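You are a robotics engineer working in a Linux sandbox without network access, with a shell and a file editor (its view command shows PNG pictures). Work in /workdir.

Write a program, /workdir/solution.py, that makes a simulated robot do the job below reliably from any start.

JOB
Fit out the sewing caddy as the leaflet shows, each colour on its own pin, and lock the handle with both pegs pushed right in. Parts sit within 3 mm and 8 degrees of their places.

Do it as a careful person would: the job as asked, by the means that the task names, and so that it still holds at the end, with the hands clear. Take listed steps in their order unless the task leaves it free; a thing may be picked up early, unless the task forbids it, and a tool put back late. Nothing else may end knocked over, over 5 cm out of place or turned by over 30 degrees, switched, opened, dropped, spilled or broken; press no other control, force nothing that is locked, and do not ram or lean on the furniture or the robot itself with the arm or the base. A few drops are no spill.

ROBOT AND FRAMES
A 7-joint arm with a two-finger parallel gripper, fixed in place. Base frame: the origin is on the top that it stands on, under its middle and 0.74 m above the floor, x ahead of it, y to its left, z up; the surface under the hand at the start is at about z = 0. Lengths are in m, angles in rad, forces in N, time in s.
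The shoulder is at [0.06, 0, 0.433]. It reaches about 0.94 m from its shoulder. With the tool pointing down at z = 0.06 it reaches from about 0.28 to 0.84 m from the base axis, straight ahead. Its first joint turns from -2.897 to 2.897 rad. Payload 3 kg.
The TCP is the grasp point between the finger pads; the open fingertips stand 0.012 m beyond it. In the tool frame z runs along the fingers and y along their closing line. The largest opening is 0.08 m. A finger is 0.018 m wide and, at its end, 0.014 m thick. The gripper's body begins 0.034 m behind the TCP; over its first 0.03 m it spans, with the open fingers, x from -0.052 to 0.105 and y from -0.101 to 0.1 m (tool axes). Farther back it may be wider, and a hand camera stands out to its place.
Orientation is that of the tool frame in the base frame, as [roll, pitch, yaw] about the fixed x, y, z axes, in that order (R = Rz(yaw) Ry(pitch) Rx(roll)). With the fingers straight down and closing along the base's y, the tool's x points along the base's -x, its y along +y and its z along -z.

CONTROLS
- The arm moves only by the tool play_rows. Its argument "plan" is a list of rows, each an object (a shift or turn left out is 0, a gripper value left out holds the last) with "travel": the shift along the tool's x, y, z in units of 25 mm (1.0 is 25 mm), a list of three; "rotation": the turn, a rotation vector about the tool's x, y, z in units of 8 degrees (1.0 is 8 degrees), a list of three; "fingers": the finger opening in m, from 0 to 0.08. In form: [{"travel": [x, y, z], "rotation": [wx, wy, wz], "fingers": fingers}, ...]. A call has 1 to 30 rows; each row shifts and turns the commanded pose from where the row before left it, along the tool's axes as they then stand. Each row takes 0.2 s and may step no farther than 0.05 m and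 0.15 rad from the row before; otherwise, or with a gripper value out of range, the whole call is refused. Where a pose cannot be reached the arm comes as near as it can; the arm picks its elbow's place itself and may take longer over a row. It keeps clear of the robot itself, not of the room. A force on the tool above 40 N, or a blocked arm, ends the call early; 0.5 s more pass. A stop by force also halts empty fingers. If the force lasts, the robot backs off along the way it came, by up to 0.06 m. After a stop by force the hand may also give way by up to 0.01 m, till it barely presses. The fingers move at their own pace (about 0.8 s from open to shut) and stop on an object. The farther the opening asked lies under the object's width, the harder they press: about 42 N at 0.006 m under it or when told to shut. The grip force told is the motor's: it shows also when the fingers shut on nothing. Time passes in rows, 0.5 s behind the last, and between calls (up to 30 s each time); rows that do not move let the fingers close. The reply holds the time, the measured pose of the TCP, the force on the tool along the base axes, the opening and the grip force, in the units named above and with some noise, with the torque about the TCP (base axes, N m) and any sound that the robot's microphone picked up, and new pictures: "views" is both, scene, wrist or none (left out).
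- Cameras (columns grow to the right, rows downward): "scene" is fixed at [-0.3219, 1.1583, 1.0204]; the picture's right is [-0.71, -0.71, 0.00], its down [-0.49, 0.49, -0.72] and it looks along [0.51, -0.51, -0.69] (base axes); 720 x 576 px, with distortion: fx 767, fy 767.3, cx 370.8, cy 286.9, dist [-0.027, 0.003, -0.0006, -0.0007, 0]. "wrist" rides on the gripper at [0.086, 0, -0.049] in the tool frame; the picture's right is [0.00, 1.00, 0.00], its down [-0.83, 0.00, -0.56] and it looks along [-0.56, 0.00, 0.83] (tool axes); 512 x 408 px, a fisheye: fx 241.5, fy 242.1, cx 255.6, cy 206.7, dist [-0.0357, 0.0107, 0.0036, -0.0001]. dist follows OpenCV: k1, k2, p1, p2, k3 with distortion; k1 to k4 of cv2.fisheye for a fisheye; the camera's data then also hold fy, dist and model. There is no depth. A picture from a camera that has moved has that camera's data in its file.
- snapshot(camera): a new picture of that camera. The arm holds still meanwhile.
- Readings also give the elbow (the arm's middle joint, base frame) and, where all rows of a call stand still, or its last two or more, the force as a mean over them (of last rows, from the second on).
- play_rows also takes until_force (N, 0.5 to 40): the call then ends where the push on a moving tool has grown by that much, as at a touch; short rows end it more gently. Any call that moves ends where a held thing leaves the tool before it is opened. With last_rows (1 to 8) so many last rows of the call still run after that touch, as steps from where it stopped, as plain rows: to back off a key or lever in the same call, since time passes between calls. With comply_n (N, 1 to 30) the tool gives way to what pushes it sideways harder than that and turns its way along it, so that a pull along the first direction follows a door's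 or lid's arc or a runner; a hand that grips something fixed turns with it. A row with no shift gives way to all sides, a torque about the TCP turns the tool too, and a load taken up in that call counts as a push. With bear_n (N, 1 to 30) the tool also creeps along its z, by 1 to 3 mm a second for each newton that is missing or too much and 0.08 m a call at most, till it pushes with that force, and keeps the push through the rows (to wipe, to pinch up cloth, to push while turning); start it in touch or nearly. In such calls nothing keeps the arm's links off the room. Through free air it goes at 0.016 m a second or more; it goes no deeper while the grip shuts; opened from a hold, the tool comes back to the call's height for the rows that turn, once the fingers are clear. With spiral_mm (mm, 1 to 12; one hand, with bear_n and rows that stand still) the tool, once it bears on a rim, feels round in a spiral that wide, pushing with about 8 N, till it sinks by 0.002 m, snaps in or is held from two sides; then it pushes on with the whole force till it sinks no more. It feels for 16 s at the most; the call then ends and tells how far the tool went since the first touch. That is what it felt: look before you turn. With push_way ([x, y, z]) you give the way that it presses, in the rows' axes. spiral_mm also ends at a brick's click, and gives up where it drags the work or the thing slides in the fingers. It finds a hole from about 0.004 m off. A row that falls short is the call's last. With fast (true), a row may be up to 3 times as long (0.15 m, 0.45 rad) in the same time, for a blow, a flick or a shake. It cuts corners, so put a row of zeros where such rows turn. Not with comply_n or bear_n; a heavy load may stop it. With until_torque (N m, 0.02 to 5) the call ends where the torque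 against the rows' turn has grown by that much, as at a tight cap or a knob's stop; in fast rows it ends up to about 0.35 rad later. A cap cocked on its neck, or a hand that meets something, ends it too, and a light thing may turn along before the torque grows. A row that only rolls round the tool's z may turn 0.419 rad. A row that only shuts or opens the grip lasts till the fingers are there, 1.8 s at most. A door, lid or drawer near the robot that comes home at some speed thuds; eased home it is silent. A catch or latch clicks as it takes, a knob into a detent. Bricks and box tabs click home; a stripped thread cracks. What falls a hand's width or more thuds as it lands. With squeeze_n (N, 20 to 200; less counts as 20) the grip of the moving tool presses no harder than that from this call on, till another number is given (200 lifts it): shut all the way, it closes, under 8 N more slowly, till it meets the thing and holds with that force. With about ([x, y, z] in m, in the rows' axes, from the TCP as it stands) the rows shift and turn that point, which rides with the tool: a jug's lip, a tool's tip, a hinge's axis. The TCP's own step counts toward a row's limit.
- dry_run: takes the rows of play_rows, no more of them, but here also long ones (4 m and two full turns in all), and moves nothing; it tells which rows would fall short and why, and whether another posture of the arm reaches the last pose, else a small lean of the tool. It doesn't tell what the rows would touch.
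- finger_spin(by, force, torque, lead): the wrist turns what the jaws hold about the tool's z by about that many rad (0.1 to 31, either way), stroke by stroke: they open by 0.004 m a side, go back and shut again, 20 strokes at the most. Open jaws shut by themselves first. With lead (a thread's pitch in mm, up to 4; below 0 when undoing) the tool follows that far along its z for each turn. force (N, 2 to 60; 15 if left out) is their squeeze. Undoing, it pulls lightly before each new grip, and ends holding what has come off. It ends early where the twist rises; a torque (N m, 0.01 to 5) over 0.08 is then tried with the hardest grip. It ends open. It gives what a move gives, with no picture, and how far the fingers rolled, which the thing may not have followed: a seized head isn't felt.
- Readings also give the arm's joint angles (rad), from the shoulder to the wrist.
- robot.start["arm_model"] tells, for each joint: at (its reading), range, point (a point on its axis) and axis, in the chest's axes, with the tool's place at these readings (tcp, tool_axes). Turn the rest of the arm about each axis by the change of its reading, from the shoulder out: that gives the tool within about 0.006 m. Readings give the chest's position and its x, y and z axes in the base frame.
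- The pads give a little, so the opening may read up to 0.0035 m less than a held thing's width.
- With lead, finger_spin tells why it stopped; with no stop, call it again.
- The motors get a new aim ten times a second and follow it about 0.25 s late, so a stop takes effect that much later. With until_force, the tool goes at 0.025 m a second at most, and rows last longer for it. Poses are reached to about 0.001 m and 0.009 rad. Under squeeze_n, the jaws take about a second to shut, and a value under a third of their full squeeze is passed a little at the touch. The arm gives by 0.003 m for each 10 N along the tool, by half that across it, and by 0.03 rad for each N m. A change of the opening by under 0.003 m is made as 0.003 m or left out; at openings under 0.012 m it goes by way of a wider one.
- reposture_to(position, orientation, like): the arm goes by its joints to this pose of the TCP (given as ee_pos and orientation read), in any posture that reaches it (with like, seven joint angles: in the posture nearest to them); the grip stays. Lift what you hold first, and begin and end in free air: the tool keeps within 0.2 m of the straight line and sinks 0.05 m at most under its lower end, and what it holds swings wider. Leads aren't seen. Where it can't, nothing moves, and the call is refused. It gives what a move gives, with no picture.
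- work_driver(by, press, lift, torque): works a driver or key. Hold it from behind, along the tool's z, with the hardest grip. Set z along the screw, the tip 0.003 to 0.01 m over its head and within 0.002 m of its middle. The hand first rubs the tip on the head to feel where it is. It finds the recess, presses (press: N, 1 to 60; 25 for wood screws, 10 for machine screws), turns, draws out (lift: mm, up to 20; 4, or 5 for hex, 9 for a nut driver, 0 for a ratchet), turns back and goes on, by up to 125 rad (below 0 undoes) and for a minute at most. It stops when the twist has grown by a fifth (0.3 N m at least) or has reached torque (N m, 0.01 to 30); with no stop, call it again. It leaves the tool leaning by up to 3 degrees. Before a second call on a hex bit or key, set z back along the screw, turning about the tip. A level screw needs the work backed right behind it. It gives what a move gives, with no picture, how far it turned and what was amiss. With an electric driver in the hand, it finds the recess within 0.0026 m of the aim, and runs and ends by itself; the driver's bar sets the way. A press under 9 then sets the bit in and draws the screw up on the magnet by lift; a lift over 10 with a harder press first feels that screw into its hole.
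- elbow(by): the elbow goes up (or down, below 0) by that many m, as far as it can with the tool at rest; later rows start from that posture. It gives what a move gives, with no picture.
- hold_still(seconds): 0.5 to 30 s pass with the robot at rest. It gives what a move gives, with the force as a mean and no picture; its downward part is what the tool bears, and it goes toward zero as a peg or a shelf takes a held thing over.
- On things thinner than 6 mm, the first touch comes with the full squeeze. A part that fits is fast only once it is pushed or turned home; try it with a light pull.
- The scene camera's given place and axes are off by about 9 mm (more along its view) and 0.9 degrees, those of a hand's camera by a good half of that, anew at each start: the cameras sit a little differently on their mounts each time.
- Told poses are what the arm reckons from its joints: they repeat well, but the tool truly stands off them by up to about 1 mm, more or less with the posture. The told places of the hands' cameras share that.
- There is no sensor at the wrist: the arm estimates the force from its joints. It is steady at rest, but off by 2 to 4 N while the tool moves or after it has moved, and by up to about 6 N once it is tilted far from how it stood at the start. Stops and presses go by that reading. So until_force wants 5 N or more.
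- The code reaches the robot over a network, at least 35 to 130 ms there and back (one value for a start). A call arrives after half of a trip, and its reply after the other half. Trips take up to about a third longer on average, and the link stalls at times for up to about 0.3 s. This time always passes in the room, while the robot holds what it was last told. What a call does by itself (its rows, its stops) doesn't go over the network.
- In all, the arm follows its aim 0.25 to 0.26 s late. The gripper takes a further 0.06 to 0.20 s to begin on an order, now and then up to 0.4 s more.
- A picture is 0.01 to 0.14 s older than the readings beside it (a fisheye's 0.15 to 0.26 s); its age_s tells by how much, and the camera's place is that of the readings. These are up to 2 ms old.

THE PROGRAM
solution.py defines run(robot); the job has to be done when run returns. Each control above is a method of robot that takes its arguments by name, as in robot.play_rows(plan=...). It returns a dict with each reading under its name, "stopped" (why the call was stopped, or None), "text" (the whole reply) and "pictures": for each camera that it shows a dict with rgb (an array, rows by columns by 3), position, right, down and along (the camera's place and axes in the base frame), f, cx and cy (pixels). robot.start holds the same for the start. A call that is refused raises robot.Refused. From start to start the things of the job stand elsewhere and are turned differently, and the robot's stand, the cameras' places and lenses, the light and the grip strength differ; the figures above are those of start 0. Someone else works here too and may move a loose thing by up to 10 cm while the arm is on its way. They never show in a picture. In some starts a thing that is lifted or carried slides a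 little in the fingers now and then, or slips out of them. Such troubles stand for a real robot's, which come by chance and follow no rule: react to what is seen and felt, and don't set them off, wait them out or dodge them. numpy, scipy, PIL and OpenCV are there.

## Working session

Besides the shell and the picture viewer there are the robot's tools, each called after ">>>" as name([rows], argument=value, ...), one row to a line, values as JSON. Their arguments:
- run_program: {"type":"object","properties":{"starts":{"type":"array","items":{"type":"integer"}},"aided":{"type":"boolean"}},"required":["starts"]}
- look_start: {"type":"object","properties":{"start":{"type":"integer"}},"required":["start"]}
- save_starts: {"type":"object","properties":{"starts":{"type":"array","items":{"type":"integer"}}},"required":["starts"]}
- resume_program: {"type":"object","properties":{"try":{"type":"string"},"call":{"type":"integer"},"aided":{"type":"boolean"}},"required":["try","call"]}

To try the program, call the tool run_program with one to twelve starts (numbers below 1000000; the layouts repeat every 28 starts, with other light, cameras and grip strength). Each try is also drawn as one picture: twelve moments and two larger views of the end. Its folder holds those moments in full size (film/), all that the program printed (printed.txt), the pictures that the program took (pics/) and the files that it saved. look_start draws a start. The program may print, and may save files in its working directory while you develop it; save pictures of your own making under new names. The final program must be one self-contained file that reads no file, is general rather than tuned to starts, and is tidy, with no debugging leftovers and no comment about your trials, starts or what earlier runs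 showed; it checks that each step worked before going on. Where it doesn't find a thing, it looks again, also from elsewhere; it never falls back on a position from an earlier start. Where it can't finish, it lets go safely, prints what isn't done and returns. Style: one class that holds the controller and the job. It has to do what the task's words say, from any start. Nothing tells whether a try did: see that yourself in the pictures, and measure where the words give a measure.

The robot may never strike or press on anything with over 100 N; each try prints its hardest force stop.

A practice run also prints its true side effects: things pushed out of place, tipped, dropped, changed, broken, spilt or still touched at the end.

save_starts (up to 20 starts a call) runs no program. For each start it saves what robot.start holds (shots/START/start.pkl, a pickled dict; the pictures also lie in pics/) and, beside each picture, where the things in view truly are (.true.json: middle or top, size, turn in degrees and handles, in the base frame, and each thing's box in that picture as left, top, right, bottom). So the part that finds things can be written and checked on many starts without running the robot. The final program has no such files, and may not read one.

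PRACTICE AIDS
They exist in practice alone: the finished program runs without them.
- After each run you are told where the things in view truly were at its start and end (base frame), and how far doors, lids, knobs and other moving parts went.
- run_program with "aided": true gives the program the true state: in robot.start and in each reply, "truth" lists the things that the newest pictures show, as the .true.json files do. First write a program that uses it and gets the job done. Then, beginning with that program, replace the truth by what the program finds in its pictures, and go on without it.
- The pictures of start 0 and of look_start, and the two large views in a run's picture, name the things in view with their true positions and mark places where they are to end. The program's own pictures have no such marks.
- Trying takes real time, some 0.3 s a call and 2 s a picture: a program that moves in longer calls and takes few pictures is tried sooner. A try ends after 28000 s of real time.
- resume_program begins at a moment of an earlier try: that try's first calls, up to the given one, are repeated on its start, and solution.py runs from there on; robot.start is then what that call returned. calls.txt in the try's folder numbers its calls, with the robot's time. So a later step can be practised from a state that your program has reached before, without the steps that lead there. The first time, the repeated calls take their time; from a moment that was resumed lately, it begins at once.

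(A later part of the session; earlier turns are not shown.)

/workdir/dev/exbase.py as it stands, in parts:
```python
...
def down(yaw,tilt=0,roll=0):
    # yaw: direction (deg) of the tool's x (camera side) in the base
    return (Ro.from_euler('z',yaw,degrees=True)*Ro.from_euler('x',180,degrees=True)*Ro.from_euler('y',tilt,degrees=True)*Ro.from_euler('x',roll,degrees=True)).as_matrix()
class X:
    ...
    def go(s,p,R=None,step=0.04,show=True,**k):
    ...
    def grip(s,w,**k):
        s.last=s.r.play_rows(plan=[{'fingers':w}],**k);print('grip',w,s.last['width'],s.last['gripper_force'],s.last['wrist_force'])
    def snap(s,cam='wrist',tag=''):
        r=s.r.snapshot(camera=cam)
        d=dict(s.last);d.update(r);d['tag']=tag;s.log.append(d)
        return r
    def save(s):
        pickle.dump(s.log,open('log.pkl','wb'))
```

>>> run_program(starts=[0], aided=true)

```text
start 0: the program ran to its end; ended at 41 s after 45 calls; force stops 0; side effects: none; picture: runs/004_start0/film.png
truly, at the start (base frame, m): sewing caddy middle [0.278, 0.5, 0.042], turned -90.0 degrees; long divider middle [0.433, 0.5, 0.027], turned -90.0 degrees; cross divider middle [0.373, 0.775, 0.027], turned 0.0 degrees; cross divider middle [0.373, 0.715, 0.027], turned 0.0 degrees; red cotton reel middle [0.363, 0.225, 0.035], turned -90.0 degrees; orange cotton reel middle [0.325, 0.317, 0.035], turned 68.0 degrees; yellow cotton reel middle [0.427, 0.252, 0.035], turned 149.0 degrees; green cotton reel middle [0.174, 0.278, 0.035], turned 88.0 degrees; blue cotton reel middle [0.303, 0.227, 0.035], turned 52.0 degrees; purple cotton reel middle [0.414, 0.344, 0.035], turned -16.0 degrees; wound bobbin middle [0.293, 0.16, 0.015], turned -90.0 degrees; pincushion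 middle [0.213, 0.185, 0.038], turned -90.0 degrees; needle case middle [0.428, 0.16, 0.046], turned -90.0 degrees; steel thimble middle [0.358, 0.16, 0.021], turned -90.0 degrees; carrying handle middle [0.328, 0.838, 0.072], turned 0.0 degrees; locking peg middle [0.233, 0.721, 0.022], turned 34.0 degrees
truly, at the end (base frame, m): sewing caddy middle [0.278, 0.5, 0.042], turned -90.0 degrees; long divider middle [0.433, 0.5, 0.027], turned -90.0 degrees; cross divider middle [0.373, 0.775, 0.027], turned 0.0 degrees; cross divider middle [0.373, 0.715, 0.027], turned 0.0 degrees; red cotton reel middle [0.363, 0.225, 0.035], turned -90.0 degrees; orange cotton reel middle [0.325, 0.317, 0.035], turned 68.0 degrees; yellow cotton reel middle [0.427, 0.252, 0.035], turned 149.0 degrees; green cotton reel middle [0.174, 0.278, 0.035], turned 88.0 degrees; blue cotton reel middle [0.303, 0.227, 0.035], turned 52.0 degrees; purple cotton reel middle [0.414, 0.344, 0.035], turned -16.0 degrees; wound bobbin middle [0.293, 0.16, 0.015], turned -90.0 degrees; pincushion middle [0.213, 0.185, 0.038], turned -90.0 degrees; needle case middle [0.428, 0.16, 0.046], turned -90.0 degrees; steel thimble middle [0.358, 0.16, 0.021], turned -90.0 degrees; carrying handle middle [0.328, 0.838, 0.072], turned 0.0 degrees; locking peg middle [0.233, 0.721, 0.022], turned 34.0 degrees
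mm [-0.3  0.5 -0.8] deg [-0.0913  0.1719  0.0235] q [0.859, 0.761, 0.346, 1.883, -0.44, 0.576, 1.491] F [-1.0, -1.5, 2.6] None t 11.2
go [0.28 0.58 0.12] err mm [ 0.4 -0.5  0. ] deg [ 0.0977 -0.0643  0.2403] q [0.717, 0.803, 0.492, 1.876, -0.627, 0.62, 0.817] F [-0.7, -0.7, 1.4] None t 13.3
go [0.28 0.6  0.12] err mm [ 0.5  0.3 -0.1] deg [-0.0574 -0.0912 -0.1835] q [0.648, 0.895, 0.607, 1.777, -0.752, 0.717, 0.105] F [0.2, -0.6, 1.5] None t 15.5
go [0.28 0.5  0.12] err mm [-0.1 -0.7  0.3] deg [-0.1146 -0.0339 -0.0116] q [0.475, 0.716, 0.618, 2.136, -0.826, 0.545, 0.143] F [-0.9, 0.5, 2.0] None t 16.9
go [0.28 0.4  0.12] err mm [-0.9 -0.4  0. ] deg [ 0.1718 -0.0914 -0.0691] q [0.349, 0.548, 0.572, 2.431, -0.906, 0.367, 0.152] F [-0.7, 0.9, 1.2] None t 18.3
go [0.28 0.36 0.12] err mm [-0.2  1.2 -0.4] deg [-0.1146  0.2059 -0.0119] q [0.3, 0.494, 0.546, 2.527, -0.937, 0.309, 0.136] F [-0.1, 0.6, 1.4] None t 19.3
go [0.28 0.5  0.16] err mm [ 0.  -1.1  0.2] deg [ 0.0803 -0.079  -0.0574] q [0.909, 0.581, -0.005, 2.318, -1.059, -0.365, 0.435] F [1.4, -1.5, 2.4] None t 21.0
go [0.28 0.72 0.18] err mm [ 0.6 -0.4 -0.4] deg [-0.     -0.0913 -0.0117] q [0.838, 1.1, 0.679, 1.21, -0.698, 1.061, 0.005] F [-0.8, -1.6, 2.3] None t 24.0
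go [0.25 0.72 0.18] err mm [ 0.6  0.4 -0.1] deg [-0.034   0.1146  0.0913] q [0.995, 0.995, 0.456, 1.279, -0.461, 0.97, 1.527] F [1.0, -1.0, -0.1] None t 27.6
go [0.35 0.72 0.18] err mm [-1.2  0.  -0.7] deg [-0.024   0.2864  0.2632] q [0.944, 1.119, 0.424, 1.028, -0.429, 1.077, 1.349] F [-1.0, -0.5, 1.9] None t 28.9
go [0.38 0.5  0.25] err mm [-0.6 -0.2  1. ] deg [ 0.4625 -0.5203 -0.3721] q [0.298, 0.585, 0.696, 1.892, -0.098, 0.983, 1.011] F [0.9, 0.7, 1.6] None t 30.8
go [0.38 0.42 0.2 ] err mm [-0.6 -0.1 -0.2] deg [-0.4622  0.5688  0.2619] q [0.166, 0.546, 0.696, 2.114, -0.112, 0.853, 0.911] F [-0.7, -0.2, 2.7] None t 33.0
go [0.36 0.22 0.15] err mm [-0.6  0.7  0.7] deg [ 0.0903 -0.5158 -0.2054] q [0.171, 0.232, 0.346, 2.768, -0.508, 0.168, 1.012] F [0.8, 0.6, 1.7] None t 34.9
go [0.3  0.18 0.15] err mm [-0.1 -0.5 -0.1] deg [-0.0334  0.2865 -0.2058] q [0.188, 0.127, 0.288, 2.969, -0.565, 0.065, 1.042] F [0.9, 0.4, 1.9] None t 36.2
go [0.3  0.2  0.15] err mm [ 0.1  0.  -0.5] deg [-0.2671  0.2671 -0.0111] q [0.433, 0.133, 0.166, 2.948, -0.339, 0.072, 1.719] F [0.4, -0.2, 0.9] None t 38.4
go [0.28 0.4  0.15] err mm [-0.1 -1.2  1.7] deg [ 0.2271 -0.226   0.2753] q [1.073, 0.333, -0.005, 2.529, 0.0, 0.276, 1.848] F [-0.8, -0.1, 2.0] None t 41.1
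```

```bash
cd /workdir/runs/004_start0; ls . pics film; head -c 5000 printed.txt | cut -c1-700; head -8 calls.txt | cut -c1-300; cat > /workdir/dev/mont.py <<'E'
import sys,pickle,cv2,numpy as np
L=pickle.load(open(sys.argv[1]+'/log.pkl','rb'))
idx=eval(sys.argv[2]);sc=float(sys.argv[3]) if len(sys.argv)>3 else 1;nc=int(sys.argv[4]) if len(sys.argv)>4 else 3
ims=[]
for i in idx:
    p=list(L[i]['pictures'].values())[0]['rgb'][:,:,::-1]
    p=cv2.resize(p,(int(512*sc),int(408*sc)),interpolation=cv2.INTER_CUBIC)
    ims.append(cv2.putText(p.copy(),str(i),(5,25),0,0.8,(0,255,255),2))
while len(ims)%nc: ims.append(ims[0]*0)
cv2.imwrite('/workdir/pics/a.png',np.vstack([np.hstack(ims[i:i+nc]) for i in range(0,len(ims),nc)]))
E
python3 /workdir/dev/mont.py . "range(1,13)" 1 4
```

```text
.:
calls.txt
film
film.png
log.pkl
pics
printed.txt
solution.py

film:
00_0s.png
01_6s.png
02_13s.png
03_13s.png
04_18s.png
05_24s.png
06_29s.png
07_35s.png
08_41s.png
09_41s.png
10_41s.png
11_41s.png

pics:
000_scene.json
000_scene.png
000_wrist.json
000_wrist.png
002_wrist.json
002_wrist.png
004_wrist.json
004_wrist.png
006_wrist.json
006_wrist.png
009_wrist.json
009_wrist.png
011_wrist.json
011_wrist.png
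013_wrist.json
013_wrist.png
015_wrist.json
015_wrist.png
018_wrist.json
018_wrist.png
020_wrist.json
020_wrist.png
022_wrist.json
022_wrist.png
024_wrist.json
024_wrist.png
027_wrist.json
027_wrist.png
029_wrist.json
029_wrist.png
032_wrist.json
032_wrist.png
034_wrist.json
034_wrist.png
036_wrist.json
036_wrist.png
039_wrist.json
039_wrist.png
041_wrist.json
041_wrist.png
044_wrist.json
044_wrist.png
046_wrist.json
046_wrist.png
048_wrist.json
048_wrist.png
051_wrist.json
051_wrist.png
052_scene.json
052_scene.png
/workdir/runs/004_start0 2
[{'name': 'sewing caddy', 'centre': [0.278, 0.5, 0.042], 'size': [0.302, 0.18, 0.066], 'yaw': -90.0, 'tilt': 0, 'foot_top_z': [0.009, 0.075]}, {'name': 'long divider', 'centre': [0.433, 0.5, 0.027], 'size': [0.251, 0.006, 0.036], 'yaw': -90.0, 'tilt': 0, 'foot_top_z': [0.009, 0.045]}, {'name': 'cross divider', 'centre': [0.373, 0.775, 0.027], 'size': [0.161, 0.006, 0.036], 'yaw': 0.0, 'tilt': 0, 'foot_top_z': [0.009, 0.045]}, {'name': 'cross divider', 'centre': [0.373, 0.715, 0.027], 'size': [0.161, 0.006, 0.036], 'yaw': 0.0, 'tilt': 0, 'foot_top_z': [0.009, 0.045]}, {'name': 'red cotton reel', 'centre': [0.363, 0.225, 0.035], 'size': [0.029, 0.029, 0.052], 'yaw': -90.0, 'tilt': 0, 'foot_top
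go [0.36 0.25 0.3 ] err mm [-0.8  0.1  0.4] deg [-0.0914 -0.1718 -0.0914] q [0.449, -0.262, 0.264, 2.731, 0.103, 0.665, 0.623] F [-0.7, -0.2, 2.5] None t 1.4
dict_keys(['stopped', 'text', 'taken', 'truth', 'pictures']) taken
time: 1.4
ee_pos: [0.3592, 0.2501, 0.3004]
orientation: [-3.14, 0.003, 3.14]
wrist_force: [-0.7, -0.2, 2.5]
torque: [0.13, -0.13, 0.11]
width: 0.08
gripper_force: 0.0
joint angles: [0.449, -0.262, 0.264, 2.731, 0.103, 0.665, 0.623]
elbow: [0.0471, 0.017, 0.759]
joints allow a turn about the tool's z of: [1.92, -5.061]
chest position: [0.0001, -0.0001, 0.433]
chest axes: [[1.0, 0.0, 0.0], [0.0, 1.0, 0.0], [0.0, 0.0, 1.0]]
go [0.33 0.3  0.2 ] err mm [-0.5  0.7  0.4] deg [-0.0913 -0.      0.034 ] q [0.473, 0.089, 0.347, 2.712, -0.096, 0.347, 0.909] F [0.6, -1.3, 3.0] None t 2.7
go [0.33 0.5  0.25] err mm [ 0.1 -0.2 -0.3] deg [-0.2058 -0.0001  0.034 ] q [0.689, 0.346, 0.387, 2.149, -0.206, 0.686, 1.218] F [-0.5, -0.5, 1.1] None t 4.6
go [0.3  0.5  0.25] err mm [ 0.3 -0.3  0.6] deg [0.6261 0.2044 0.0392] q [1.04, 0.272, 0.152, 2.262, -0.984, 0.63, 2.007] F [0.0, -2.0, 0.9] None t 6.3
go [0.28 0.5  0.13] err mm [ 0.5 -0.4 -0.7] deg [-0.4923 -0.1147  0.0335] q [0.744, 0.595, 0.367, 2.175, -0.485, 0.456, 1.494] F [0.4, -1.2, 1.6] None t 8.1
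go [0.28 0.42 0.12] err mm [-0.4 -0.4  0.8] deg [0.3204 0.0001 0.0233] q [0.681, 0.49, 0.318, 2.419, -0.534, 0.286, 1.477] F [-0.2, 0.3, 1.5] None t 9.4
go [0.28 0.58 0.12] err mm [-0.3  0.5 -0.8] deg [-0.0913  0.1719  0.0235] q [0.859, 0.761, 0.346, 1.883, -0.44, 0.576, 1.491] F [-1.0, -1.5, 2.6] None t 11.2
go [0.28 0.58 0.12] err mm [ 0.4 -0.5  0. ] deg [ 0.0977 -0.0643  0.2403] q [0.717, 0.803, 0.492, 1.876, -0.627, 0.62, 0.817] F [-0.7, -0.7, 1.4] None t 13.3
go [0.28 0.6  0.12] err mm [ 0.5  0.3 -0.1] deg [-0.0574 -0.0912 -0.1835] q [0.648, 0.895, 0.607, 1.777, -0.752, 0.717, 0.105] F [0.2, -0.6, 1.5] None t 15.5
go [0.28 0.5  0.12] err mm [-0.1 -0.7  0.3] deg [-0.1146 -0.0339 -0.0116] q [0.475, 0.716, 0.618, 2.136, -0.826, 0.545, 0.143] F [-0.9, 0.5, 2.0] None t 16.9
go [0.28 0.4  0.12] err mm [-0.9 -0.4  0. ] deg [ 0.1718 -0.0914 -0.0691] q [0.349, 0.548, 0.572, 2.431, -0.906, 0.367, 0.152] F [-0.7, 0.9, 1.2] None t 18.3
go [0.28 0.36 0.12] err mm [-0.2  1.2 -0.4] deg [-0.1146  0.2059 -0.0119] q [0.3, 0.494, 0.546, 2.527, -0.937, 0.309, 0.136] F [-0.1, 0.6, 1.4] None t 19.3
go [0.28 0.5  0.16] err mm [ 0.  -1.1  0.2] deg [ 0.0803 -0.079  -0.0574] q [0.909, 0.581, -0.005, 2.318, -1.059, -0.365, 0.435] F [1.4, -1.5, 2.4] None t 21.0
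go [0.28 0.72 0.18] err mm [ 0.6 -0.4 -0.4] deg [-0.     -0.0913 -0.0117] q [0.838, 1.1, 0.679, 1.21, -0.
1 1.4 s play_rows
2 1.5 s snapshot
3 2.7 s play_rows
4 2.8 s snapshot
5 4.6 s play_rows
6 4.8 s snapshot
7 6.3 s play_rows
8 6.5 s snapshot
```

View /workdir/pics/a.png

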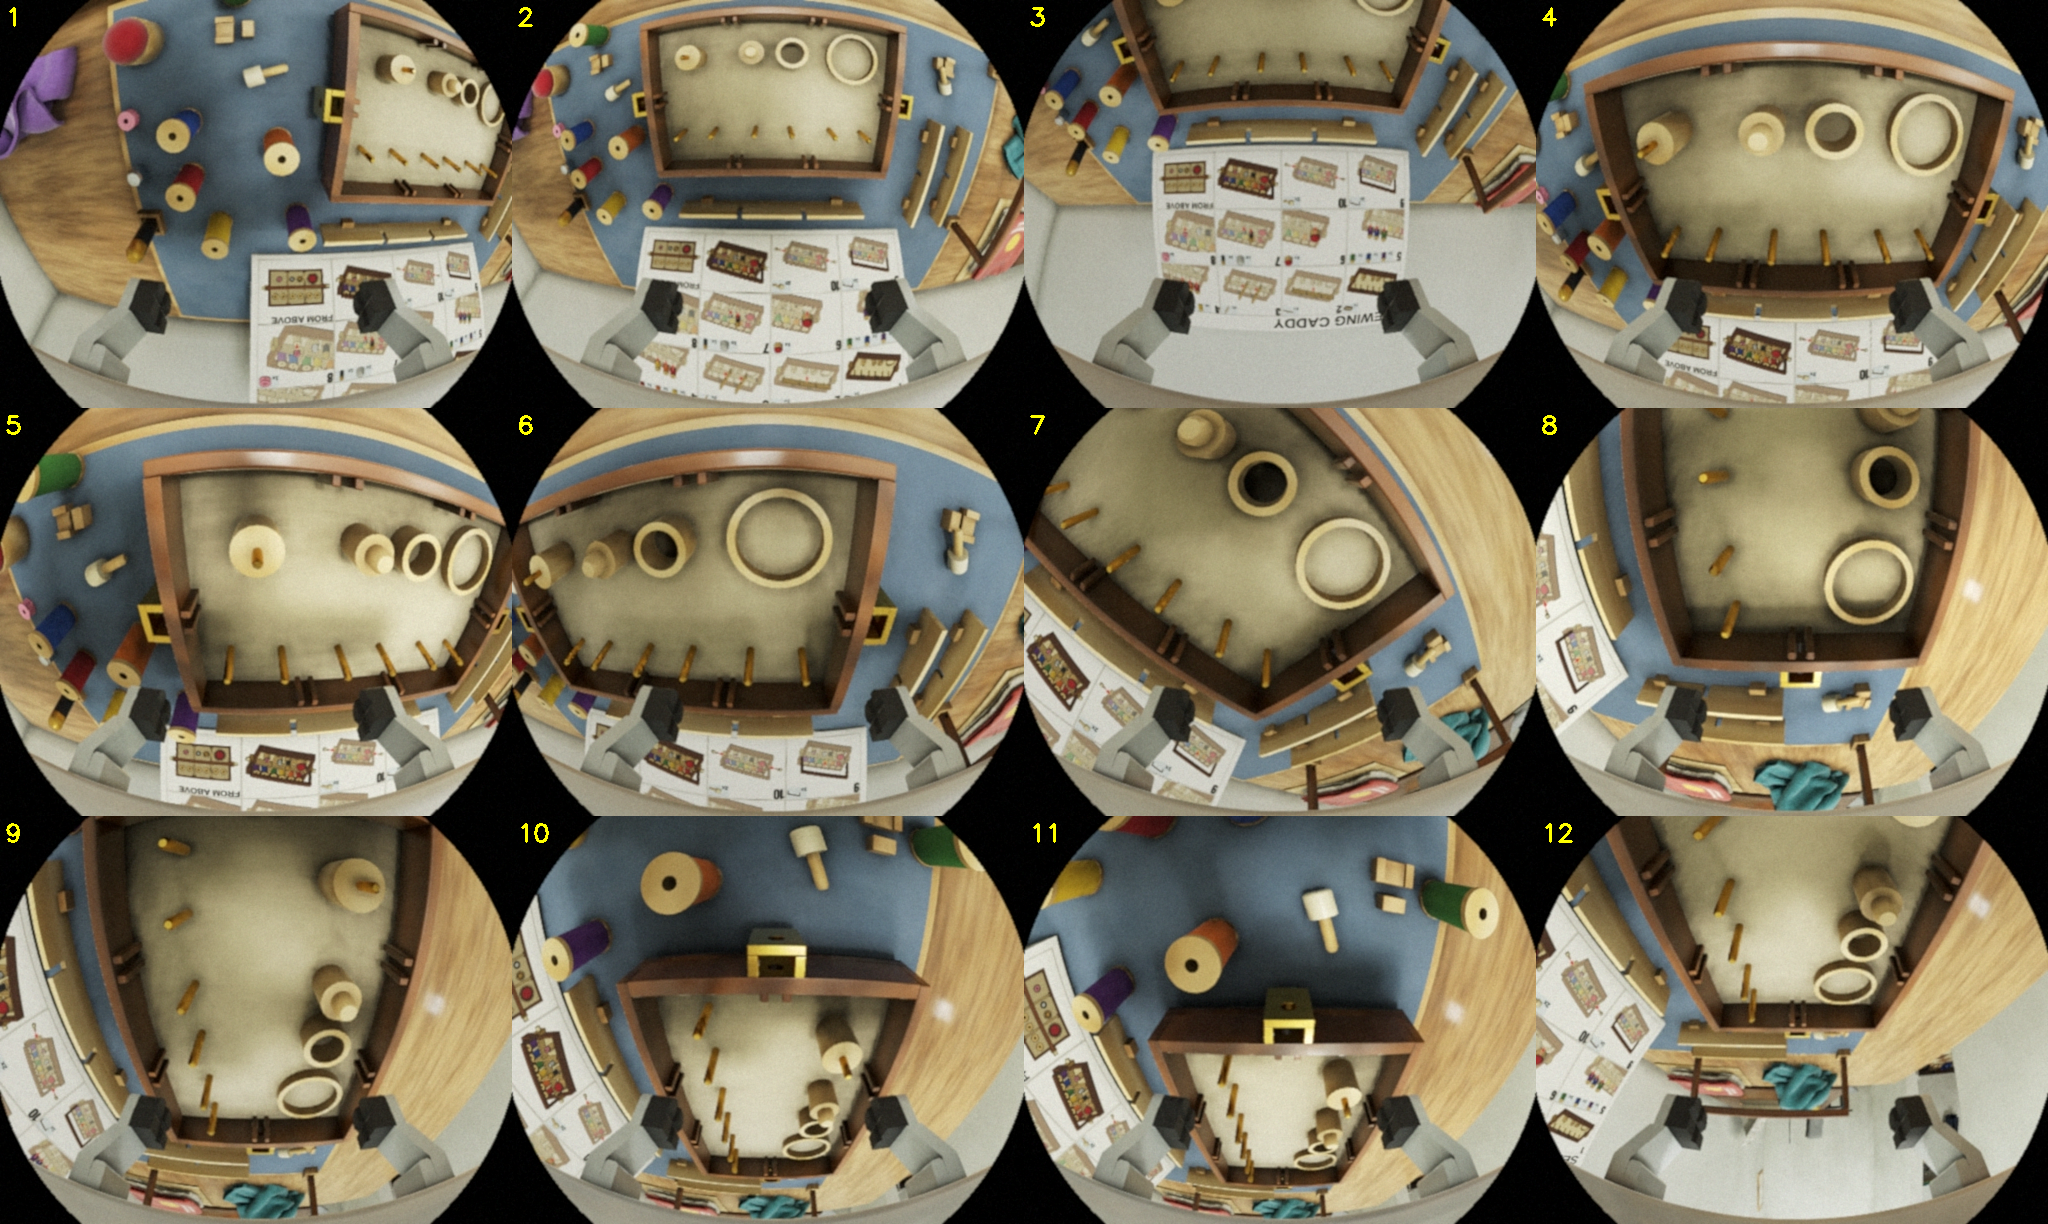

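```bash
cd /workdir/runs/004_start0; python3 /workdir/dev/mont.py . "[13,14,15,16,17,18]" 1.33 3
```

```text
(no output)
```

View /workdir/pics/a.png

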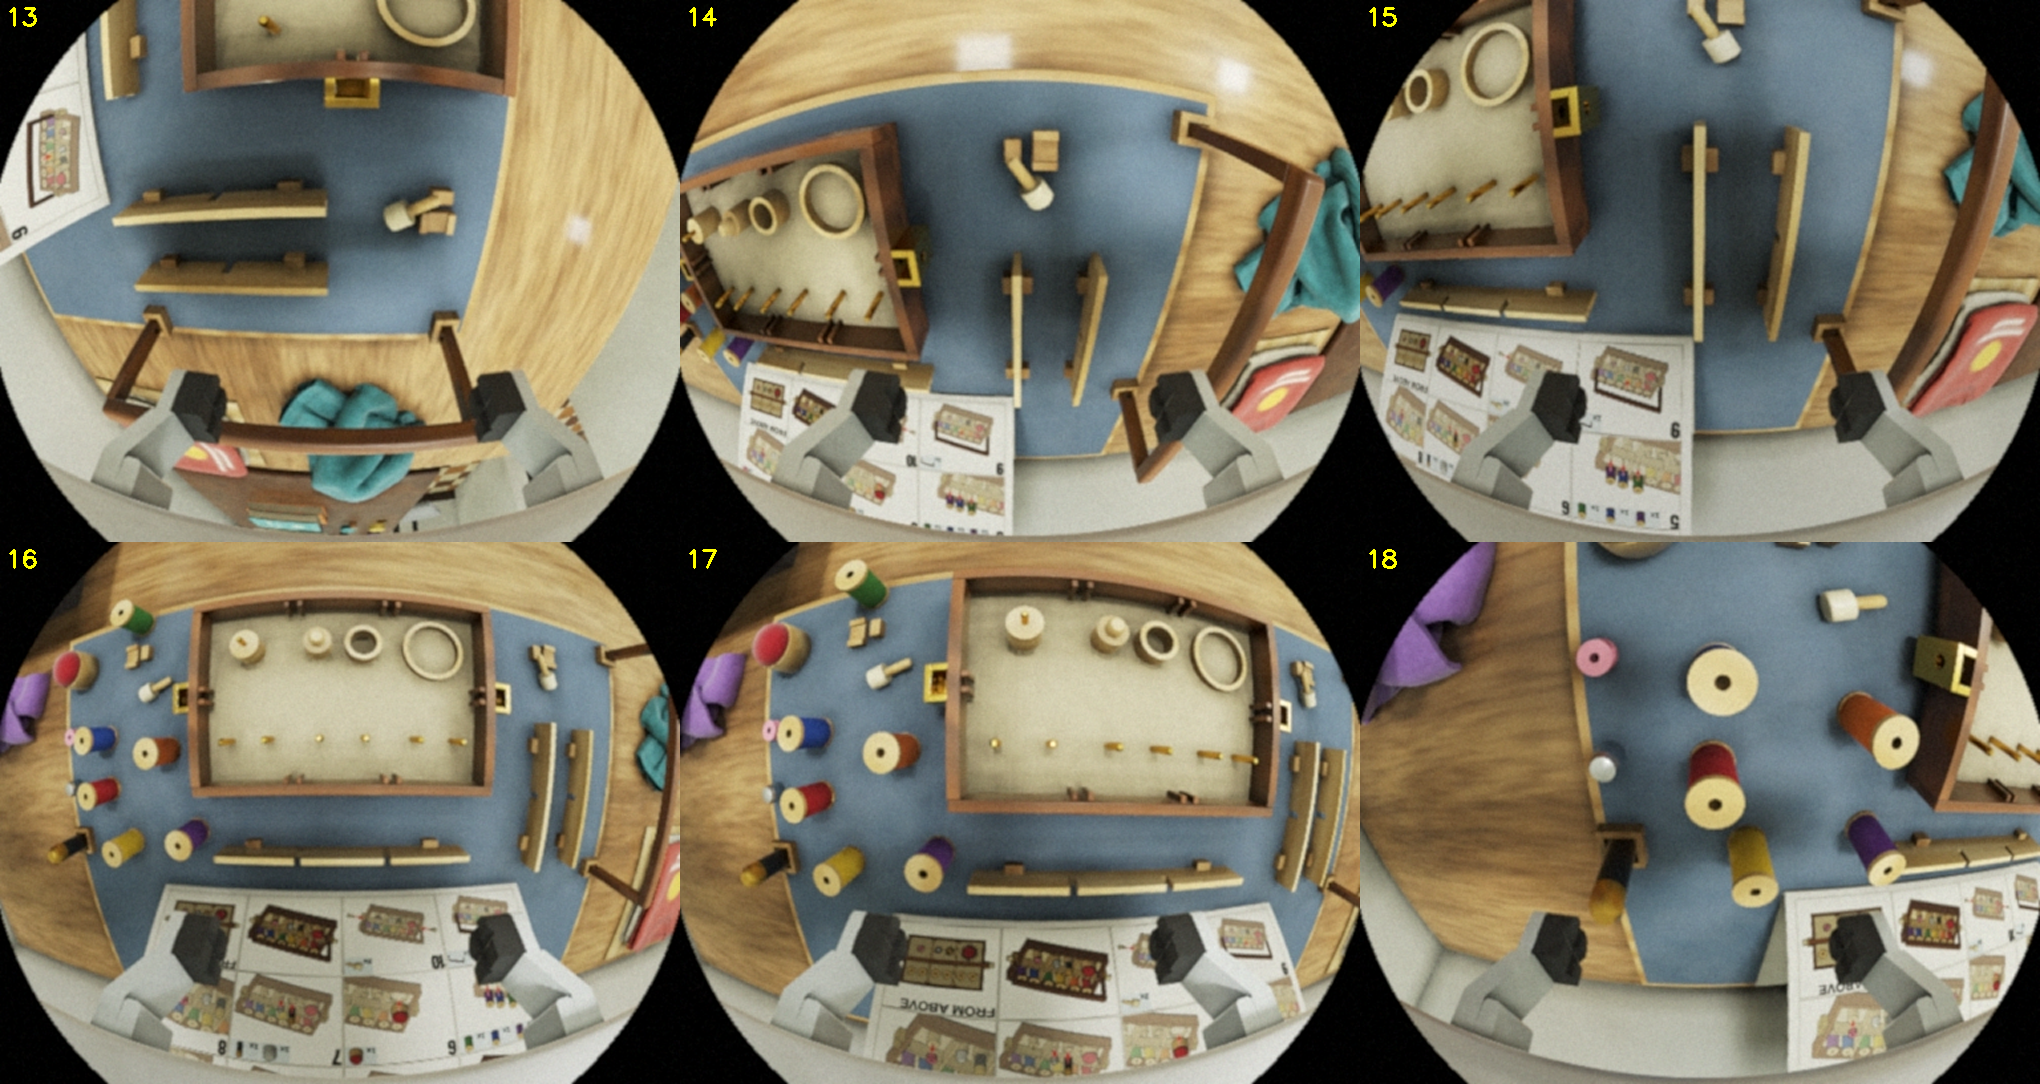

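```bash
cd /workdir
cat > dev/cam.py <<'E'
import numpy as np,cv2,pickle
from scipy.spatial.transform import Rotation as Ro
np.set_printoptions(precision=4,suppress=True,linewidth=200)
def TT(R,p):
    T=np.eye(4);T[:3,:3]=R;T[:3,3]=p;return T
def X6(v): return TT(Ro.from_rotvec(v[3:6]).as_matrix(),v[:3])
def camT(p):
    R=np.array([p['right'],p['down'],p['along']]).T
    u,s,v=np.linalg.svd(R);return TT(u@v,p['position'])
def toolT(d): return TT(Ro.from_euler('xyz',d['orientation']).as_matrix(),d['ee_pos'])
def proj(p,Tc,P):
    Q=(P-Tc[:3,3])@Tc[:3,:3];k=p['dist']
    if p['model']=='fisheye':
        r=np.hypot(Q[...,0],Q[...,1])+1e-12;t=np.arctan2(r,Q[...,2]);t2=t*t
        s=t*(1+t2*(k[0]+t2*(k[1]+t2*(k[2]+t2*k[3]))))/r
        return np.stack([p['cx']+p['f']*s*Q[...,0],p['cy']+p['fy']*s*Q[...,1]],-1)
    x=Q[...,0]/Q[...,2];y=Q[...,1]/Q[...,2];r2=x*x+y*y;s=1+r2*(k[0]+r2*(k[1]+r2*k[4]))
    return np.stack([p['cx']+p['f']*(x*s+2*k[2]*x*y+k[3]*(r2+2*x*x)),p['cy']+p['fy']*(y*s+k[2]*(r2+2*y*y)+2*k[3]*x*y)],-1)
def rays(p,uv):
    uv=np.asarray(uv,float);k=p['dist']
    x=(uv[...,0]-p['cx'])/p['f'];y=(uv[...,1]-p['cy'])/p['fy'];td=np.hypot(x,y)+1e-12;t=td.copy()
    if p['model']!='fisheye':
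        xx,yy=x.copy(),y.copy()
        for _ in range(8):
            r2=xx*xx+yy*yy;s=1+r2*(k[0]+r2*(k[1]+r2*k[4]))
            xx=(x-2*k[2]*xx*yy-k[3]*(r2+2*xx*xx))/s;yy=(y-k[2]*(r2+2*yy*yy)-2*k[3]*xx*yy)/s
        d=np.stack([xx,yy,np.ones_like(xx)],-1);return d/np.linalg.norm(d,axis=-1,keepdims=True)
    for _ in range(10):
        t2=t*t;t=td/(1+t2*(k[0]+t2*(k[1]+t2*(k[2]+t2*k[3]))))
    return np.stack([np.sin(t)*x/td,np.sin(t)*y/td,np.cos(t)],-1)
def ortho(p,Tc,O,ex,ey,w,h,res):
    u,v=np.meshgrid(np.arange(w),np.arange(h))
    P=np.array(O)+res*(u[...,None]*np.array(ex)+v[...,None]*np.array(ey))
    m=proj(p,Tc,P).astype(np.float32)
    return cv2.remap(p['rgb'],m[...,0],m[...,1],cv2.INTER_CUBIC)
E
cat > dev/ba.py <<'E'
import sys;sys.path.insert(0,'/workdir/dev')
from cam import *
from scipy.optimize import least_squares
def calib(L,verbose=True):
    V=[d for d in L if 'wrist' in d['pictures']]
    P=[d['pictures']['wrist'] for d in V]
    sift=cv2.SIFT_create(contrastThreshold=0.01);F=[]
    for p in P:
        g=cv2.cvtColor(p['rgb'],cv2.COLOR_RGB2GRAY)
        m=np.zeros_like(g);cv2.circle(m,(256,204),235,255,-1);m[340:]=0;m[270:,:190]=0;m[270:,330:]=0
        k,d=sift.detectAndCompute(g,m);F.append((rays(p,np.array([x.pt for x in k])-0.25),d))
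    Ts=[camT(p) for p in P];A=[];B=[];I=[];J=[]
    bf=cv2.BFMatcher()
    for i in range(len(P)):
        for j in range(i):
            if np.linalg.norm(Ts[i][:3,3]-Ts[j][:3,3])<0.02:continue
            for a,b in bf.knnMatch(F[i][1],F[j][1],k=2):
                if a.distance<0.7*b.distance:
                    A.append(F[i][0][a.queryIdx]);B.append(F[j][0][a.trainIdx]);I.append(i);J.append(j)
    A,B,I,J=map(np.array,(A,B,I,J));Ts=np.array(Ts)
    def res(v,sel=slice(None)):
        T=Ts@X6(v)
        a=np.einsum('nij,nj->ni',T[I[sel],:3,:3],A[sel]);b=np.einsum('nij,nj->ni',T[J[sel],:3,:3],B[sel]);t=T[J[sel],:3,3]-T[I[sel],:3,3]
        na=np.cross(t,a);nb=np.cross(t,b)
        return 241*(na*b).sum(1)/np.sqrt((na**2).sum(1)+(nb**2).sum(1))
    v=np.zeros(6)
    for th in (12,4,1.5):
        sel=np.abs(res(v))<th
        v=least_squares(res,v,args=(sel,),loss='cauchy',f_scale=th/4,x_scale=0.01).x
        if verbose:print(th,sel.sum(),len(sel),v[:3]*1e3,np.degrees(v[3:]),np.median(np.abs(res(v,sel))))
    return v
if __name__=='__main__':
    L=pickle.load(open(sys.argv[1]+'/log.pkl','rb'))
    for d in L[:8]:
        if 'wrist' in d['pictures']:
            X=np.linalg.inv(toolT(d))@camT(d['pictures']['wrist']);print(X[:3,3],X[:3,2],X[:3,0])
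    v=calib(L);np.save(sys.argv[1]+'/he.npy',v)
    calib(L[::2]);calib(L[1::2])
E
python3 dev/ba.py runs/004_start0
```

```text
[ 0.0854 -0.0008 -0.0478] [-0.5606  0.0018  0.8281] [-0.0009  1.     -0.0028]
[ 0.0859 -0.0008 -0.0474] [-0.5623  0.0007  0.8269] [-0.0022  1.     -0.0023]
[ 0.0859 -0.001  -0.0478] [-0.5617  0.0017  0.8273] [-0.0029  1.     -0.0039]
[ 0.0863 -0.0003 -0.0479] [-0.5608 -0.0011  0.8279] [-0.0016  1.      0.0002]
[ 0.0857 -0.0011 -0.0473] [-0.5618  0.0004  0.8273] [-0.0018  1.     -0.0018]
[ 0.0863 -0.0005 -0.0475] [-0.5613 -0.0011  0.8276] [-0.001   1.      0.0007]
[ 0.0859 -0.0007 -0.0474] [-0.563   0.0024  0.8265] [-0.0008  1.     -0.0034]
[ 0.0863 -0.0005 -0.0478] [-0.5633 -0.0018  0.8263] [-0.0043  1.     -0.0008]
12 3491 6104 [-2.0545  1.2912  7.544 ] [ 0.1071 -0.2903 -0.4496] 0.6042176759414584
4 3030 6104 [-2.1146  1.2818  7.9324] [ 0.1651 -0.278  -0.4514] 0.5048733257856501
1.5 2662 6104 [-1.892   1.2957  8.0335] [ 0.2007 -0.3203 -0.4257] 0.43186996881750916
12 764 1384 [-2.1188  1.6884  7.4677] [ 0.1876 -0.2579 -0.4249] 0.6781269163793984
4 657 1384 [-2.5735  1.3014  8.0624] [ 0.1579 -0.1607 -0.5234] 0.5284694662677393
1.5 559 1384 [-2.6359  1.3135  7.9887] [ 0.1266 -0.1457 -0.5349] 0.4412313436963665
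12 632 1266 [-1.7543  1.6021  7.7438] [ 0.2177 -0.2737 -0.6097] 0.664279422024306
4 530 1266 [-1.7761  1.5359  8.0078] [ 0.2953 -0.2861 -0.5543] 0.5139627238177192
1.5 464 1266 [-1.4897  1.8361  8.1374] [ 0.4094 -0.3096 -0.5391] 0.44016801058526545
```

```bash
cd /workdir; cat dev/exbase.py > solution.py; cat >> solution.py <<'E'
def run(robot):
    x=X(robot)
    def show(tag,r):
        w=r['pictures'].get('wrist') if r.get('pictures') else None
        print(tag,r.get('time'),r.get('ee_pos'),r.get('orientation'),r.get('wrist_force'),r.get('torque'),r.get('width'),(w['position'],w['along'],w['right'],w['age_s']) if w else '')
    try:
        x.go([0.28,0.5,0.2],down(180))
        for i in range(3): show('snap',x.snap())
        for i in range(3):
            x.last=robot.hold_still(seconds=0.5);show('hold',x.last);show('snap',x.snap())
        for i in range(3):
            x.last=robot.play_rows(plan=[{}],views='wrist');show('zero',x.last)
        for i in range(6):
            x.last=robot.play_rows(plan=[{'travel':[0.0003/0.025,0,0]}],views='wrist');show('x-0.3',x.last)
        for i in range(6):
            x.last=robot.play_rows(plan=[{'travel':[-0.0003/0.025,0,0]}],views='wrist');show('x+0.3',x.last)
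        for i in range(4):
            x.last=robot.play_rows(plan=[{'travel':[0,0.001/0.025,0]}],views='wrist');show('y+1',x.last)
        for i in range(4):
            x.last=robot.play_rows(plan=[{'travel':[0,(-1)**i*0.03/0.025,0]}]*3,views='wrist');show('y+-90',x.last)
            x.last=robot.play_rows(plan=[{}],views='wrist');show('zero',x.last)
        r=robot.dry_run(plan=[{'travel':[-30,0,0]}]);print(r['text']);print(r.keys())
        for w in (0.06,0.04,0.02,0.01,0.0,0.08):
            x.grip(w);x.snap(tag='w%g'%w)
    finally:
        x.save()
E
```

```text
(no output)
```

>>> run_program(starts=[0])

```text
start 0: the program ran to its end; ended at 39 s after 50 calls; force stops 0; side effects: none; picture: runs/005_start0/film.png
truly, at the start (base frame, m): sewing caddy middle [0.278, 0.5, 0.042], turned -90.0 degrees; long divider middle [0.433, 0.5, 0.027], turned -90.0 degrees; cross divider middle [0.373, 0.775, 0.027], turned 0.0 degrees; cross divider middle [0.373, 0.715, 0.027], turned 0.0 degrees; red cotton reel middle [0.363, 0.225, 0.035], turned -90.0 degrees; orange cotton reel middle [0.325, 0.317, 0.035], turned 68.0 degrees; yellow cotton reel middle [0.427, 0.252, 0.035], turned 149.0 degrees; green cotton reel middle [0.174, 0.278, 0.035], turned 88.0 degrees; blue cotton reel middle [0.303, 0.227, 0.035], turned 52.0 degrees; purple cotton reel middle [0.414, 0.344, 0.035], turned -16.0 degrees; wound bobbin middle [0.293, 0.16, 0.015], turned -90.0 degrees; pincushion middle [0.213, 0.185, 0.038], turned -90.0 degrees; needle case middle [0.428, 0.16, 0.046], turned -90.0 degrees; steel thimble middle [0.358, 0.16, 0.021], turned -90.0 degrees; carrying handle middle [0.328, 0.838, 0.072], turned 0.0 degrees; locking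 peg middle [0.233, 0.721, 0.022], turned 34.0 degrees
truly, at the end (base frame, m): sewing caddy middle [0.278, 0.5, 0.042], turned -90.0 degrees; long divider middle [0.433, 0.5, 0.027], turned -90.0 degrees; cross divider middle [0.373, 0.775, 0.027], turned 0.0 degrees; cross divider middle [0.373, 0.715, 0.027], turned 0.0 degrees; red cotton reel middle [0.363, 0.225, 0.035], turned -90.0 degrees; orange cotton reel middle [0.325, 0.317, 0.035], turned 68.0 degrees; yellow cotton reel middle [0.427, 0.252, 0.035], turned 149.0 degrees; green cotton reel middle [0.174, 0.278, 0.035], turned 88.0 degrees; blue cotton reel middle [0.303, 0.227, 0.035], turned 52.0 degrees; purple cotton reel middle [0.414, 0.344, 0.035], turned -16.0 degrees; wound bobbin middle [0.293, 0.16, 0.015], turned -90.0 degrees; pincushion middle [0.213, 0.185, 0.038], turned -90.0 degrees; needle case middle [0.428, 0.16, 0.046], turned -90.0 degrees; steel thimble middle [0.358, 0.16, 0.021], turned -90.0 degrees; carrying handle middle [0.328, 0.838, 0.072], turned 0.0 degrees; locking peg middle [0.233, 0.721, 0.022], turned 34.0 degrees
0.0017]), 0.224)
y+1 21.7 [0.2796, 0.5034, 0.1995] [3.142, 0.0, 3.142] [0.2, -0.4, 1.5] [0.03, -0.13, 0.05] 0.08 (array([0.194, 0.503, 0.247]), array([ 0.5623,  0.0004, -0.827 ]), array([0.002 , 1.    , 0.0019]), 0.234)
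y+1 22.6 [0.2797, 0.5044, 0.1999] [3.142, 0.0, 3.142] [-0.2, -0.5, 1.1] [0.09, -0.06, 0.1] 0.08 (array([0.1939, 0.5037, 0.2475]), array([ 0.562 ,  0.0006, -0.827 ]), array([0.0017, 1.    , 0.0019]), 0.213)
y+-90 23.9 [0.2797, 0.595, 0.1999] [-3.138, 0.0, -3.142] [-0.1, -2.5, 1.6] [0.31, -0.16, 0.03] 0.08 (array([0.1936, 0.5945, 0.2476]), array([ 0.5617, -0.0026, -0.8273]), array([ 0.0018,  1.    , -0.0019]), 0.242)
zero 24.7 [0.2798, 0.594, 0.1996] [-3.141, 0.0, 3.141] [-0.2, -1.7, 1.2] [0.18, -0.14, 0.06] 0.08 (array([0.1938, 0.5934, 0.2472]), array([ 0.5622,  0.0007, -0.8271]), array([0.0019, 1.    , 0.0021]), 0.218)
y+-90 25.9 [0.2789, 0.5041, 0.1996] [3.138, 0.0, 3.142] [2.1, 0.1, 1.3] [-0.01, 0.18, 0.06] 0.08 (array([0.193 , 0.5033, 0.2471]), array([ 0.5624,  0.0031, -0.8268]), array([0.0017, 1.    , 0.0049]), 0.224)
zero 26.8 [0.2799, 0.5037, 0.1993] [3.141, 0.0, 3.142] [0.8, 0.7, 1.7] [-0.09, 0.1, 0.06] 0.08 (array([0.1941, 0.5032, 0.2472]), array([ 0.562 ,  0.0002, -0.8271]), array([0.0024, 1.    , 0.0019]), 0.22)
y+-90 28.0 [0.2794, 0.5945, 0.2] [-3.138, -0.002, 3.14] [-1.1, -1.0, 2.3] [0.15, -0.23, 0.2] 0.08 (array([0.1936, 0.594 , 0.2475]), array([ 0.5615, -0.0027, -0.8275]), array([ 0.0023,  1.    , -0.0017]), 0.225)
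zero 28.8 [0.2794, 0.5946, 0.2001] [-3.142, 0.0, 3.142] [-0.9, -0.8, 1.8] [0.09, -0.17, 0.18] 0.08 (array([0.1935, 0.5939, 0.2476]), array([ 0.5623,  0.0007, -0.8269]), array([0.0017, 1.    , 0.002 ]), 0.222)
y+-90 30.0 [0.2796, 0.504, 0.1998] [3.138, 0.0, 3.141] [1.1, 0.9, 1.0] [-0.07, 0.1, -0.01] 0.08 (array([0.1935, 0.5031, 0.2475]), array([ 0.5624,  0.0029, -0.8269]), array([0.0022, 1.    , 0.005 ]), 0.231)
zero 30.9 [0.2796, 0.5042, 0.1997] [3.142, 0.0, 3.142] [0.8, 1.2, 1.2] [-0.07, 0.06, -0.01] 0.08 (array([0.1937, 0.5035, 0.2475]), array([ 0.562 ,  0.0002, -0.8272]), array([0.002 , 1.    , 0.0017]), 0.24)
would fall short: row 1 (row 1: the arm is stretched; short by 0.339 m and 0.0 rad; no clear posture reaches the last pose from here)
dict_keys(['stopped', 'text', 'would fall short', 'pictures'])
grip 0.06 0.06 0.0 [1.0, 1.2, 1.2]
grip 0.04 0.04 0.1 [0.8, 1.1, 1.1]
grip 0.02 0.02 0.1 [0.8, 1.1, 1.1]
grip 0.01 0.0099 0.1 [0.9, 1.2, 1.1]
grip 0.0 0.0 32.5 [0.8, 1.1, 1.2]
grip 0.08 0.0798 0.0 [0.9, 1.2, 1.1]
```

```bash
cd /workdir/runs/005_start0; head -30 printed.txt | sed 's/array//g; s/  */ /g' | cut -c1-220
```

```text
go [0.28 0.5 0.2 ] err mm [-0.7 0.3 -0.8] deg [-0.2058 0.0002 -0.0913] q [0.805, 0.403, 0.337, 2.225, -0.255, 0.55, 1.339] F [-0.2, -1.4, 2.6] None t 2.8
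snap None None None None None None (([0.1934, 0.4999, 0.2471]), ([ 0.5624, -0.0009, -0.8269]), ([0.0019, 1. , 0.0002]), 0.235)
snap None None None None None None (([0.1936, 0.4997, 0.2472]), ([ 0.5623, -0.0001, -0.8269]), ([0.002 , 1. , 0.0012]), 0.221)
snap None None None None None None (([0.1937, 0.4996, 0.2473]), ([ 0.5622, 0.0003, -0.827 ]), ([0.002 , 1. , 0.0017]), 0.231)
hold 4.2 [0.2793, 0.5001, 0.1994] [3.142, 0.0, 3.142] [0.2, -1.6, 2.9] [0.12, -0.12, 0.11] 0.08 
snap None None None None None None (([0.1936, 0.4996, 0.2472]), ([ 0.5621, 0.0006, -0.8271]), ([0.0022, 1. , 0.0022]), 0.227)
hold 5.5 [0.2793, 0.5001, 0.1995] [3.142, 0.0, 3.142] [0.1, -1.6, 2.9] [0.13, -0.12, 0.11] 0.08 
snap None None None None None None (([0.1937, 0.4996, 0.2472]), ([ 0.5622, 0.0006, -0.8271]), ([0.0022, 1. , 0.0022]), 0.219)
hold 6.7 [0.2793, 0.5001, 0.1995] [3.142, 0.0, 3.142] [0.1, -1.6, 3.0] [0.12, -0.12, 0.11] 0.08 
snap None None None None None None (([0.1937, 0.4996, 0.2472]), ([ 0.5622, 0.0006, -0.8271]), ([0.0022, 1. , 0.0023]), 0.245)
zero 7.7 [0.2793, 0.5001, 0.1995] [3.142, 0.0, 3.142] [0.1, -1.7, 2.9] [0.14, -0.11, 0.11] 0.08 (([0.1937, 0.4996, 0.2472]), ([ 0.5622, 0.0006, -0.8271]), ([0.0022, 1. , 0.0022]), 0.221)
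zero 8.5 [0.2793, 0.5001, 0.1995] [3.142, 0.0, 3.142] [0.2, -1.6, 3.0] [0.13, -0.1, 0.11] 0.08 (([0.1937, 0.4996, 0.2472]), ([ 0.5621, 0.0006, -0.8271]), ([0.0022, 1. , 0.0022]), 0.24)
zero 9.3 [0.2793, 0.5001, 0.1995] [3.142, 0.0, 3.142] [0.2, -1.6, 2.9] [0.13, -0.11, 0.1] 0.08 (([0.1937, 0.4996, 0.2472]), ([ 0.5622, 0.0006, -0.8271]), ([0.0022, 1. , 0.0022]), 0.226)
x-0.3 10.1 [0.2793, 0.5001, 0.1995] [3.142, 0.0, 3.142] [0.2, -1.6, 3.1] [0.13, -0.1, 0.1] 0.08 (([0.1936, 0.4996, 0.2472]), ([ 0.5621, 0.0006, -0.8271]), ([0.0022, 1. , 0.0022]), 0.212)
x-0.3 11.0 [0.2794, 0.5001, 0.1995] [3.142, 0.0, 3.142] [0.1, -1.6, 3.0] [0.13, -0.11, 0.11] 0.08 (([0.1937, 0.4996, 0.2472]), ([ 0.5622, 0.0006, -0.8271]), ([0.0022, 1. , 0.0023]), 0.242)
x-0.3 11.8 [0.2793, 0.5001, 0.1995] [3.142, 0.0, 3.142] [0.1, -1.6, 2.9] [0.12, -0.11, 0.11] 0.08 (([0.1937, 0.4996, 0.2472]), ([ 0.5622, 0.0006, -0.8271]), ([0.0022, 1. , 0.0023]), 0.241)
x-0.3 12.6 [0.278, 0.5003, 0.1997] [3.142, 0.0, 3.142] [1.1, -0.8, 2.0] [0.17, -0.02, 0.03] 0.08 (([0.1922, 0.4994, 0.2473]), ([ 0.5625, 0.0008, -0.8268]), ([0.0018, 1. , 0.0022]), 0.227)
x-0.3 13.4 [0.278, 0.5003, 0.1996] [3.142, 0.0, 3.142] [1.0, -0.6, 2.0] [0.15, -0.02, 0.04] 0.08 (([0.1922, 0.4994, 0.2473]), ([ 0.5624, 0.0006, -0.8269]), ([0.002 , 1. , 0.0021]), 0.243)
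x-0.3 14.2 [0.278, 0.5003, 0.1996] [3.142, 0.0, 3.142] [0.9, -0.7, 2.0] [0.16, -0.03, 0.04] 0.08 (([0.1922, 0.4994, 0.2472]), ([ 0.5623, 0.0006, -0.8269]), ([0.0019, 1. , 0.002 ]), 0.219)
x+0.3 15.1 [0.278, 0.5003, 0.1996] [3.142, 0.0, 3.142] [1.0, -0.8, 2.1] [0.17, -0.03, 0.04] 0.08 (([0.1923, 0.4994, 0.2473]), ([ 0.5624, 0.0006, -0.8269]), ([0.002, 1. , 0.002]), 0.215)
x+0.3 16.0 [0.278, 0.5003, 0.1996] [3.142, 0.0, 3.142] [1.2, -0.8, 2.1] [0.18, -0.01, 0.04] 0.08 (([0.1922, 0.4994, 0.2473]), ([ 0.5624, 0.0006, -0.8269]), ([0.002 , 1. , 0.0021]), 0.228)
x+0.3 16.8 [0.278, 0.5003, 0.1996] [3.142, 0.0, 3.142] [1.0, -0.7, 2.1] [0.17, -0.02, 0.04] 0.08 (([0.1922, 0.4994, 0.2473]), ([ 0.5624, 0.0006, -0.8269]), ([0.002 , 1. , 0.0021]), 0.237)
x+0.3 17.6 [0.2792, 0.5, 0.1997] [3.142, 0.0, 3.142] [1.0, -0.6, 1.9] [0.13, 0.01, 0.02] 0.08 (([0.1935, 0.4992, 0.2471]), ([ 0.562 , 0.0006, -0.8271]), ([0.0019, 1. , 0.002 ]), 0.213)
x+0.3 18.4 [0.2792, 0.5, 0.1997] [3.142, 0.0, 3.142] [0.8, -0.7, 1.9] [0.14, -0.01, 0.02] 0.08 (([0.1935, 0.4992, 0.2471]), ([ 0.5621, 0.0005, -0.8271]), ([0.0019, 1. , 0.0019]), 0.243)
x+0.3 19.2 [0.2792, 0.5, 0.1997] [3.142, 0.0, 3.142] [0.9, -0.7, 2.0] [0.13, 0.01, 0.02] 0.08 (([0.1935, 0.4992, 0.2471]), ([ 0.5621, 0.0005, -0.8271]), ([0.0019, 1. , 0.0019]), 0.219)
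y+1 20.0 [0.2798, 0.5008, 0.1994] [3.142, 0.0, 3.142] [0.3, -0.9, 2.5] [0.09, -0.04, 0.02] 0.08 (([0.194, 0.5 , 0.247]), ([ 0.5619, 0.0004, -0.8272]), ([0.0019, 1. , 0.0018]), 0.238)
y+1 20.9 [0.2798, 0.5022, 0.1993] [3.142, 0.0, 3.142] [0.1, -0.5, 2.7] [0.04, -0.07, 0.01] 0.08 (([0.1939, 0.5015, 0.2468]), ([ 0.562 , 0.0005, -0.8271]), ([0.0016, 1. , 0.0017]), 0.224)
y+1 21.7 [0.2796, 0.5034, 0.1995] [3.142, 0.0, 3.142] [0.2, -0.4, 1.5] [0.03, -0.13, 0.05] 0.08 (([0.194, 0.503, 0.247]), ([ 0.5623, 0.0004, -0.827 ]), ([0.002 , 1. , 0.0019]), 0.234)
y+1 22.6 [0.2797, 0.5044, 0.1999] [3.142, 0.0, 3.142] [-0.2, -0.5, 1.1] [0.09, -0.06, 0.1] 0.08 (([0.1939, 0.5037, 0.2475]), ([ 0.562 , 0.0006, -0.827 ]), ([0.0017, 1. , 0.0019]), 0.213)
y+-90 23.9 [0.2797, 0.595, 0.1999] [-3.138, 0.0, -3.142] [-0.1, -2.5, 1.6] [0.31, -0.16, 0.03] 0.08 (([0.1936, 0.5945, 0.2476]), ([ 0.5617, -0.0026, -0.8273]), ([ 0.0018, 1. , -0.0019]), 0.242)
```

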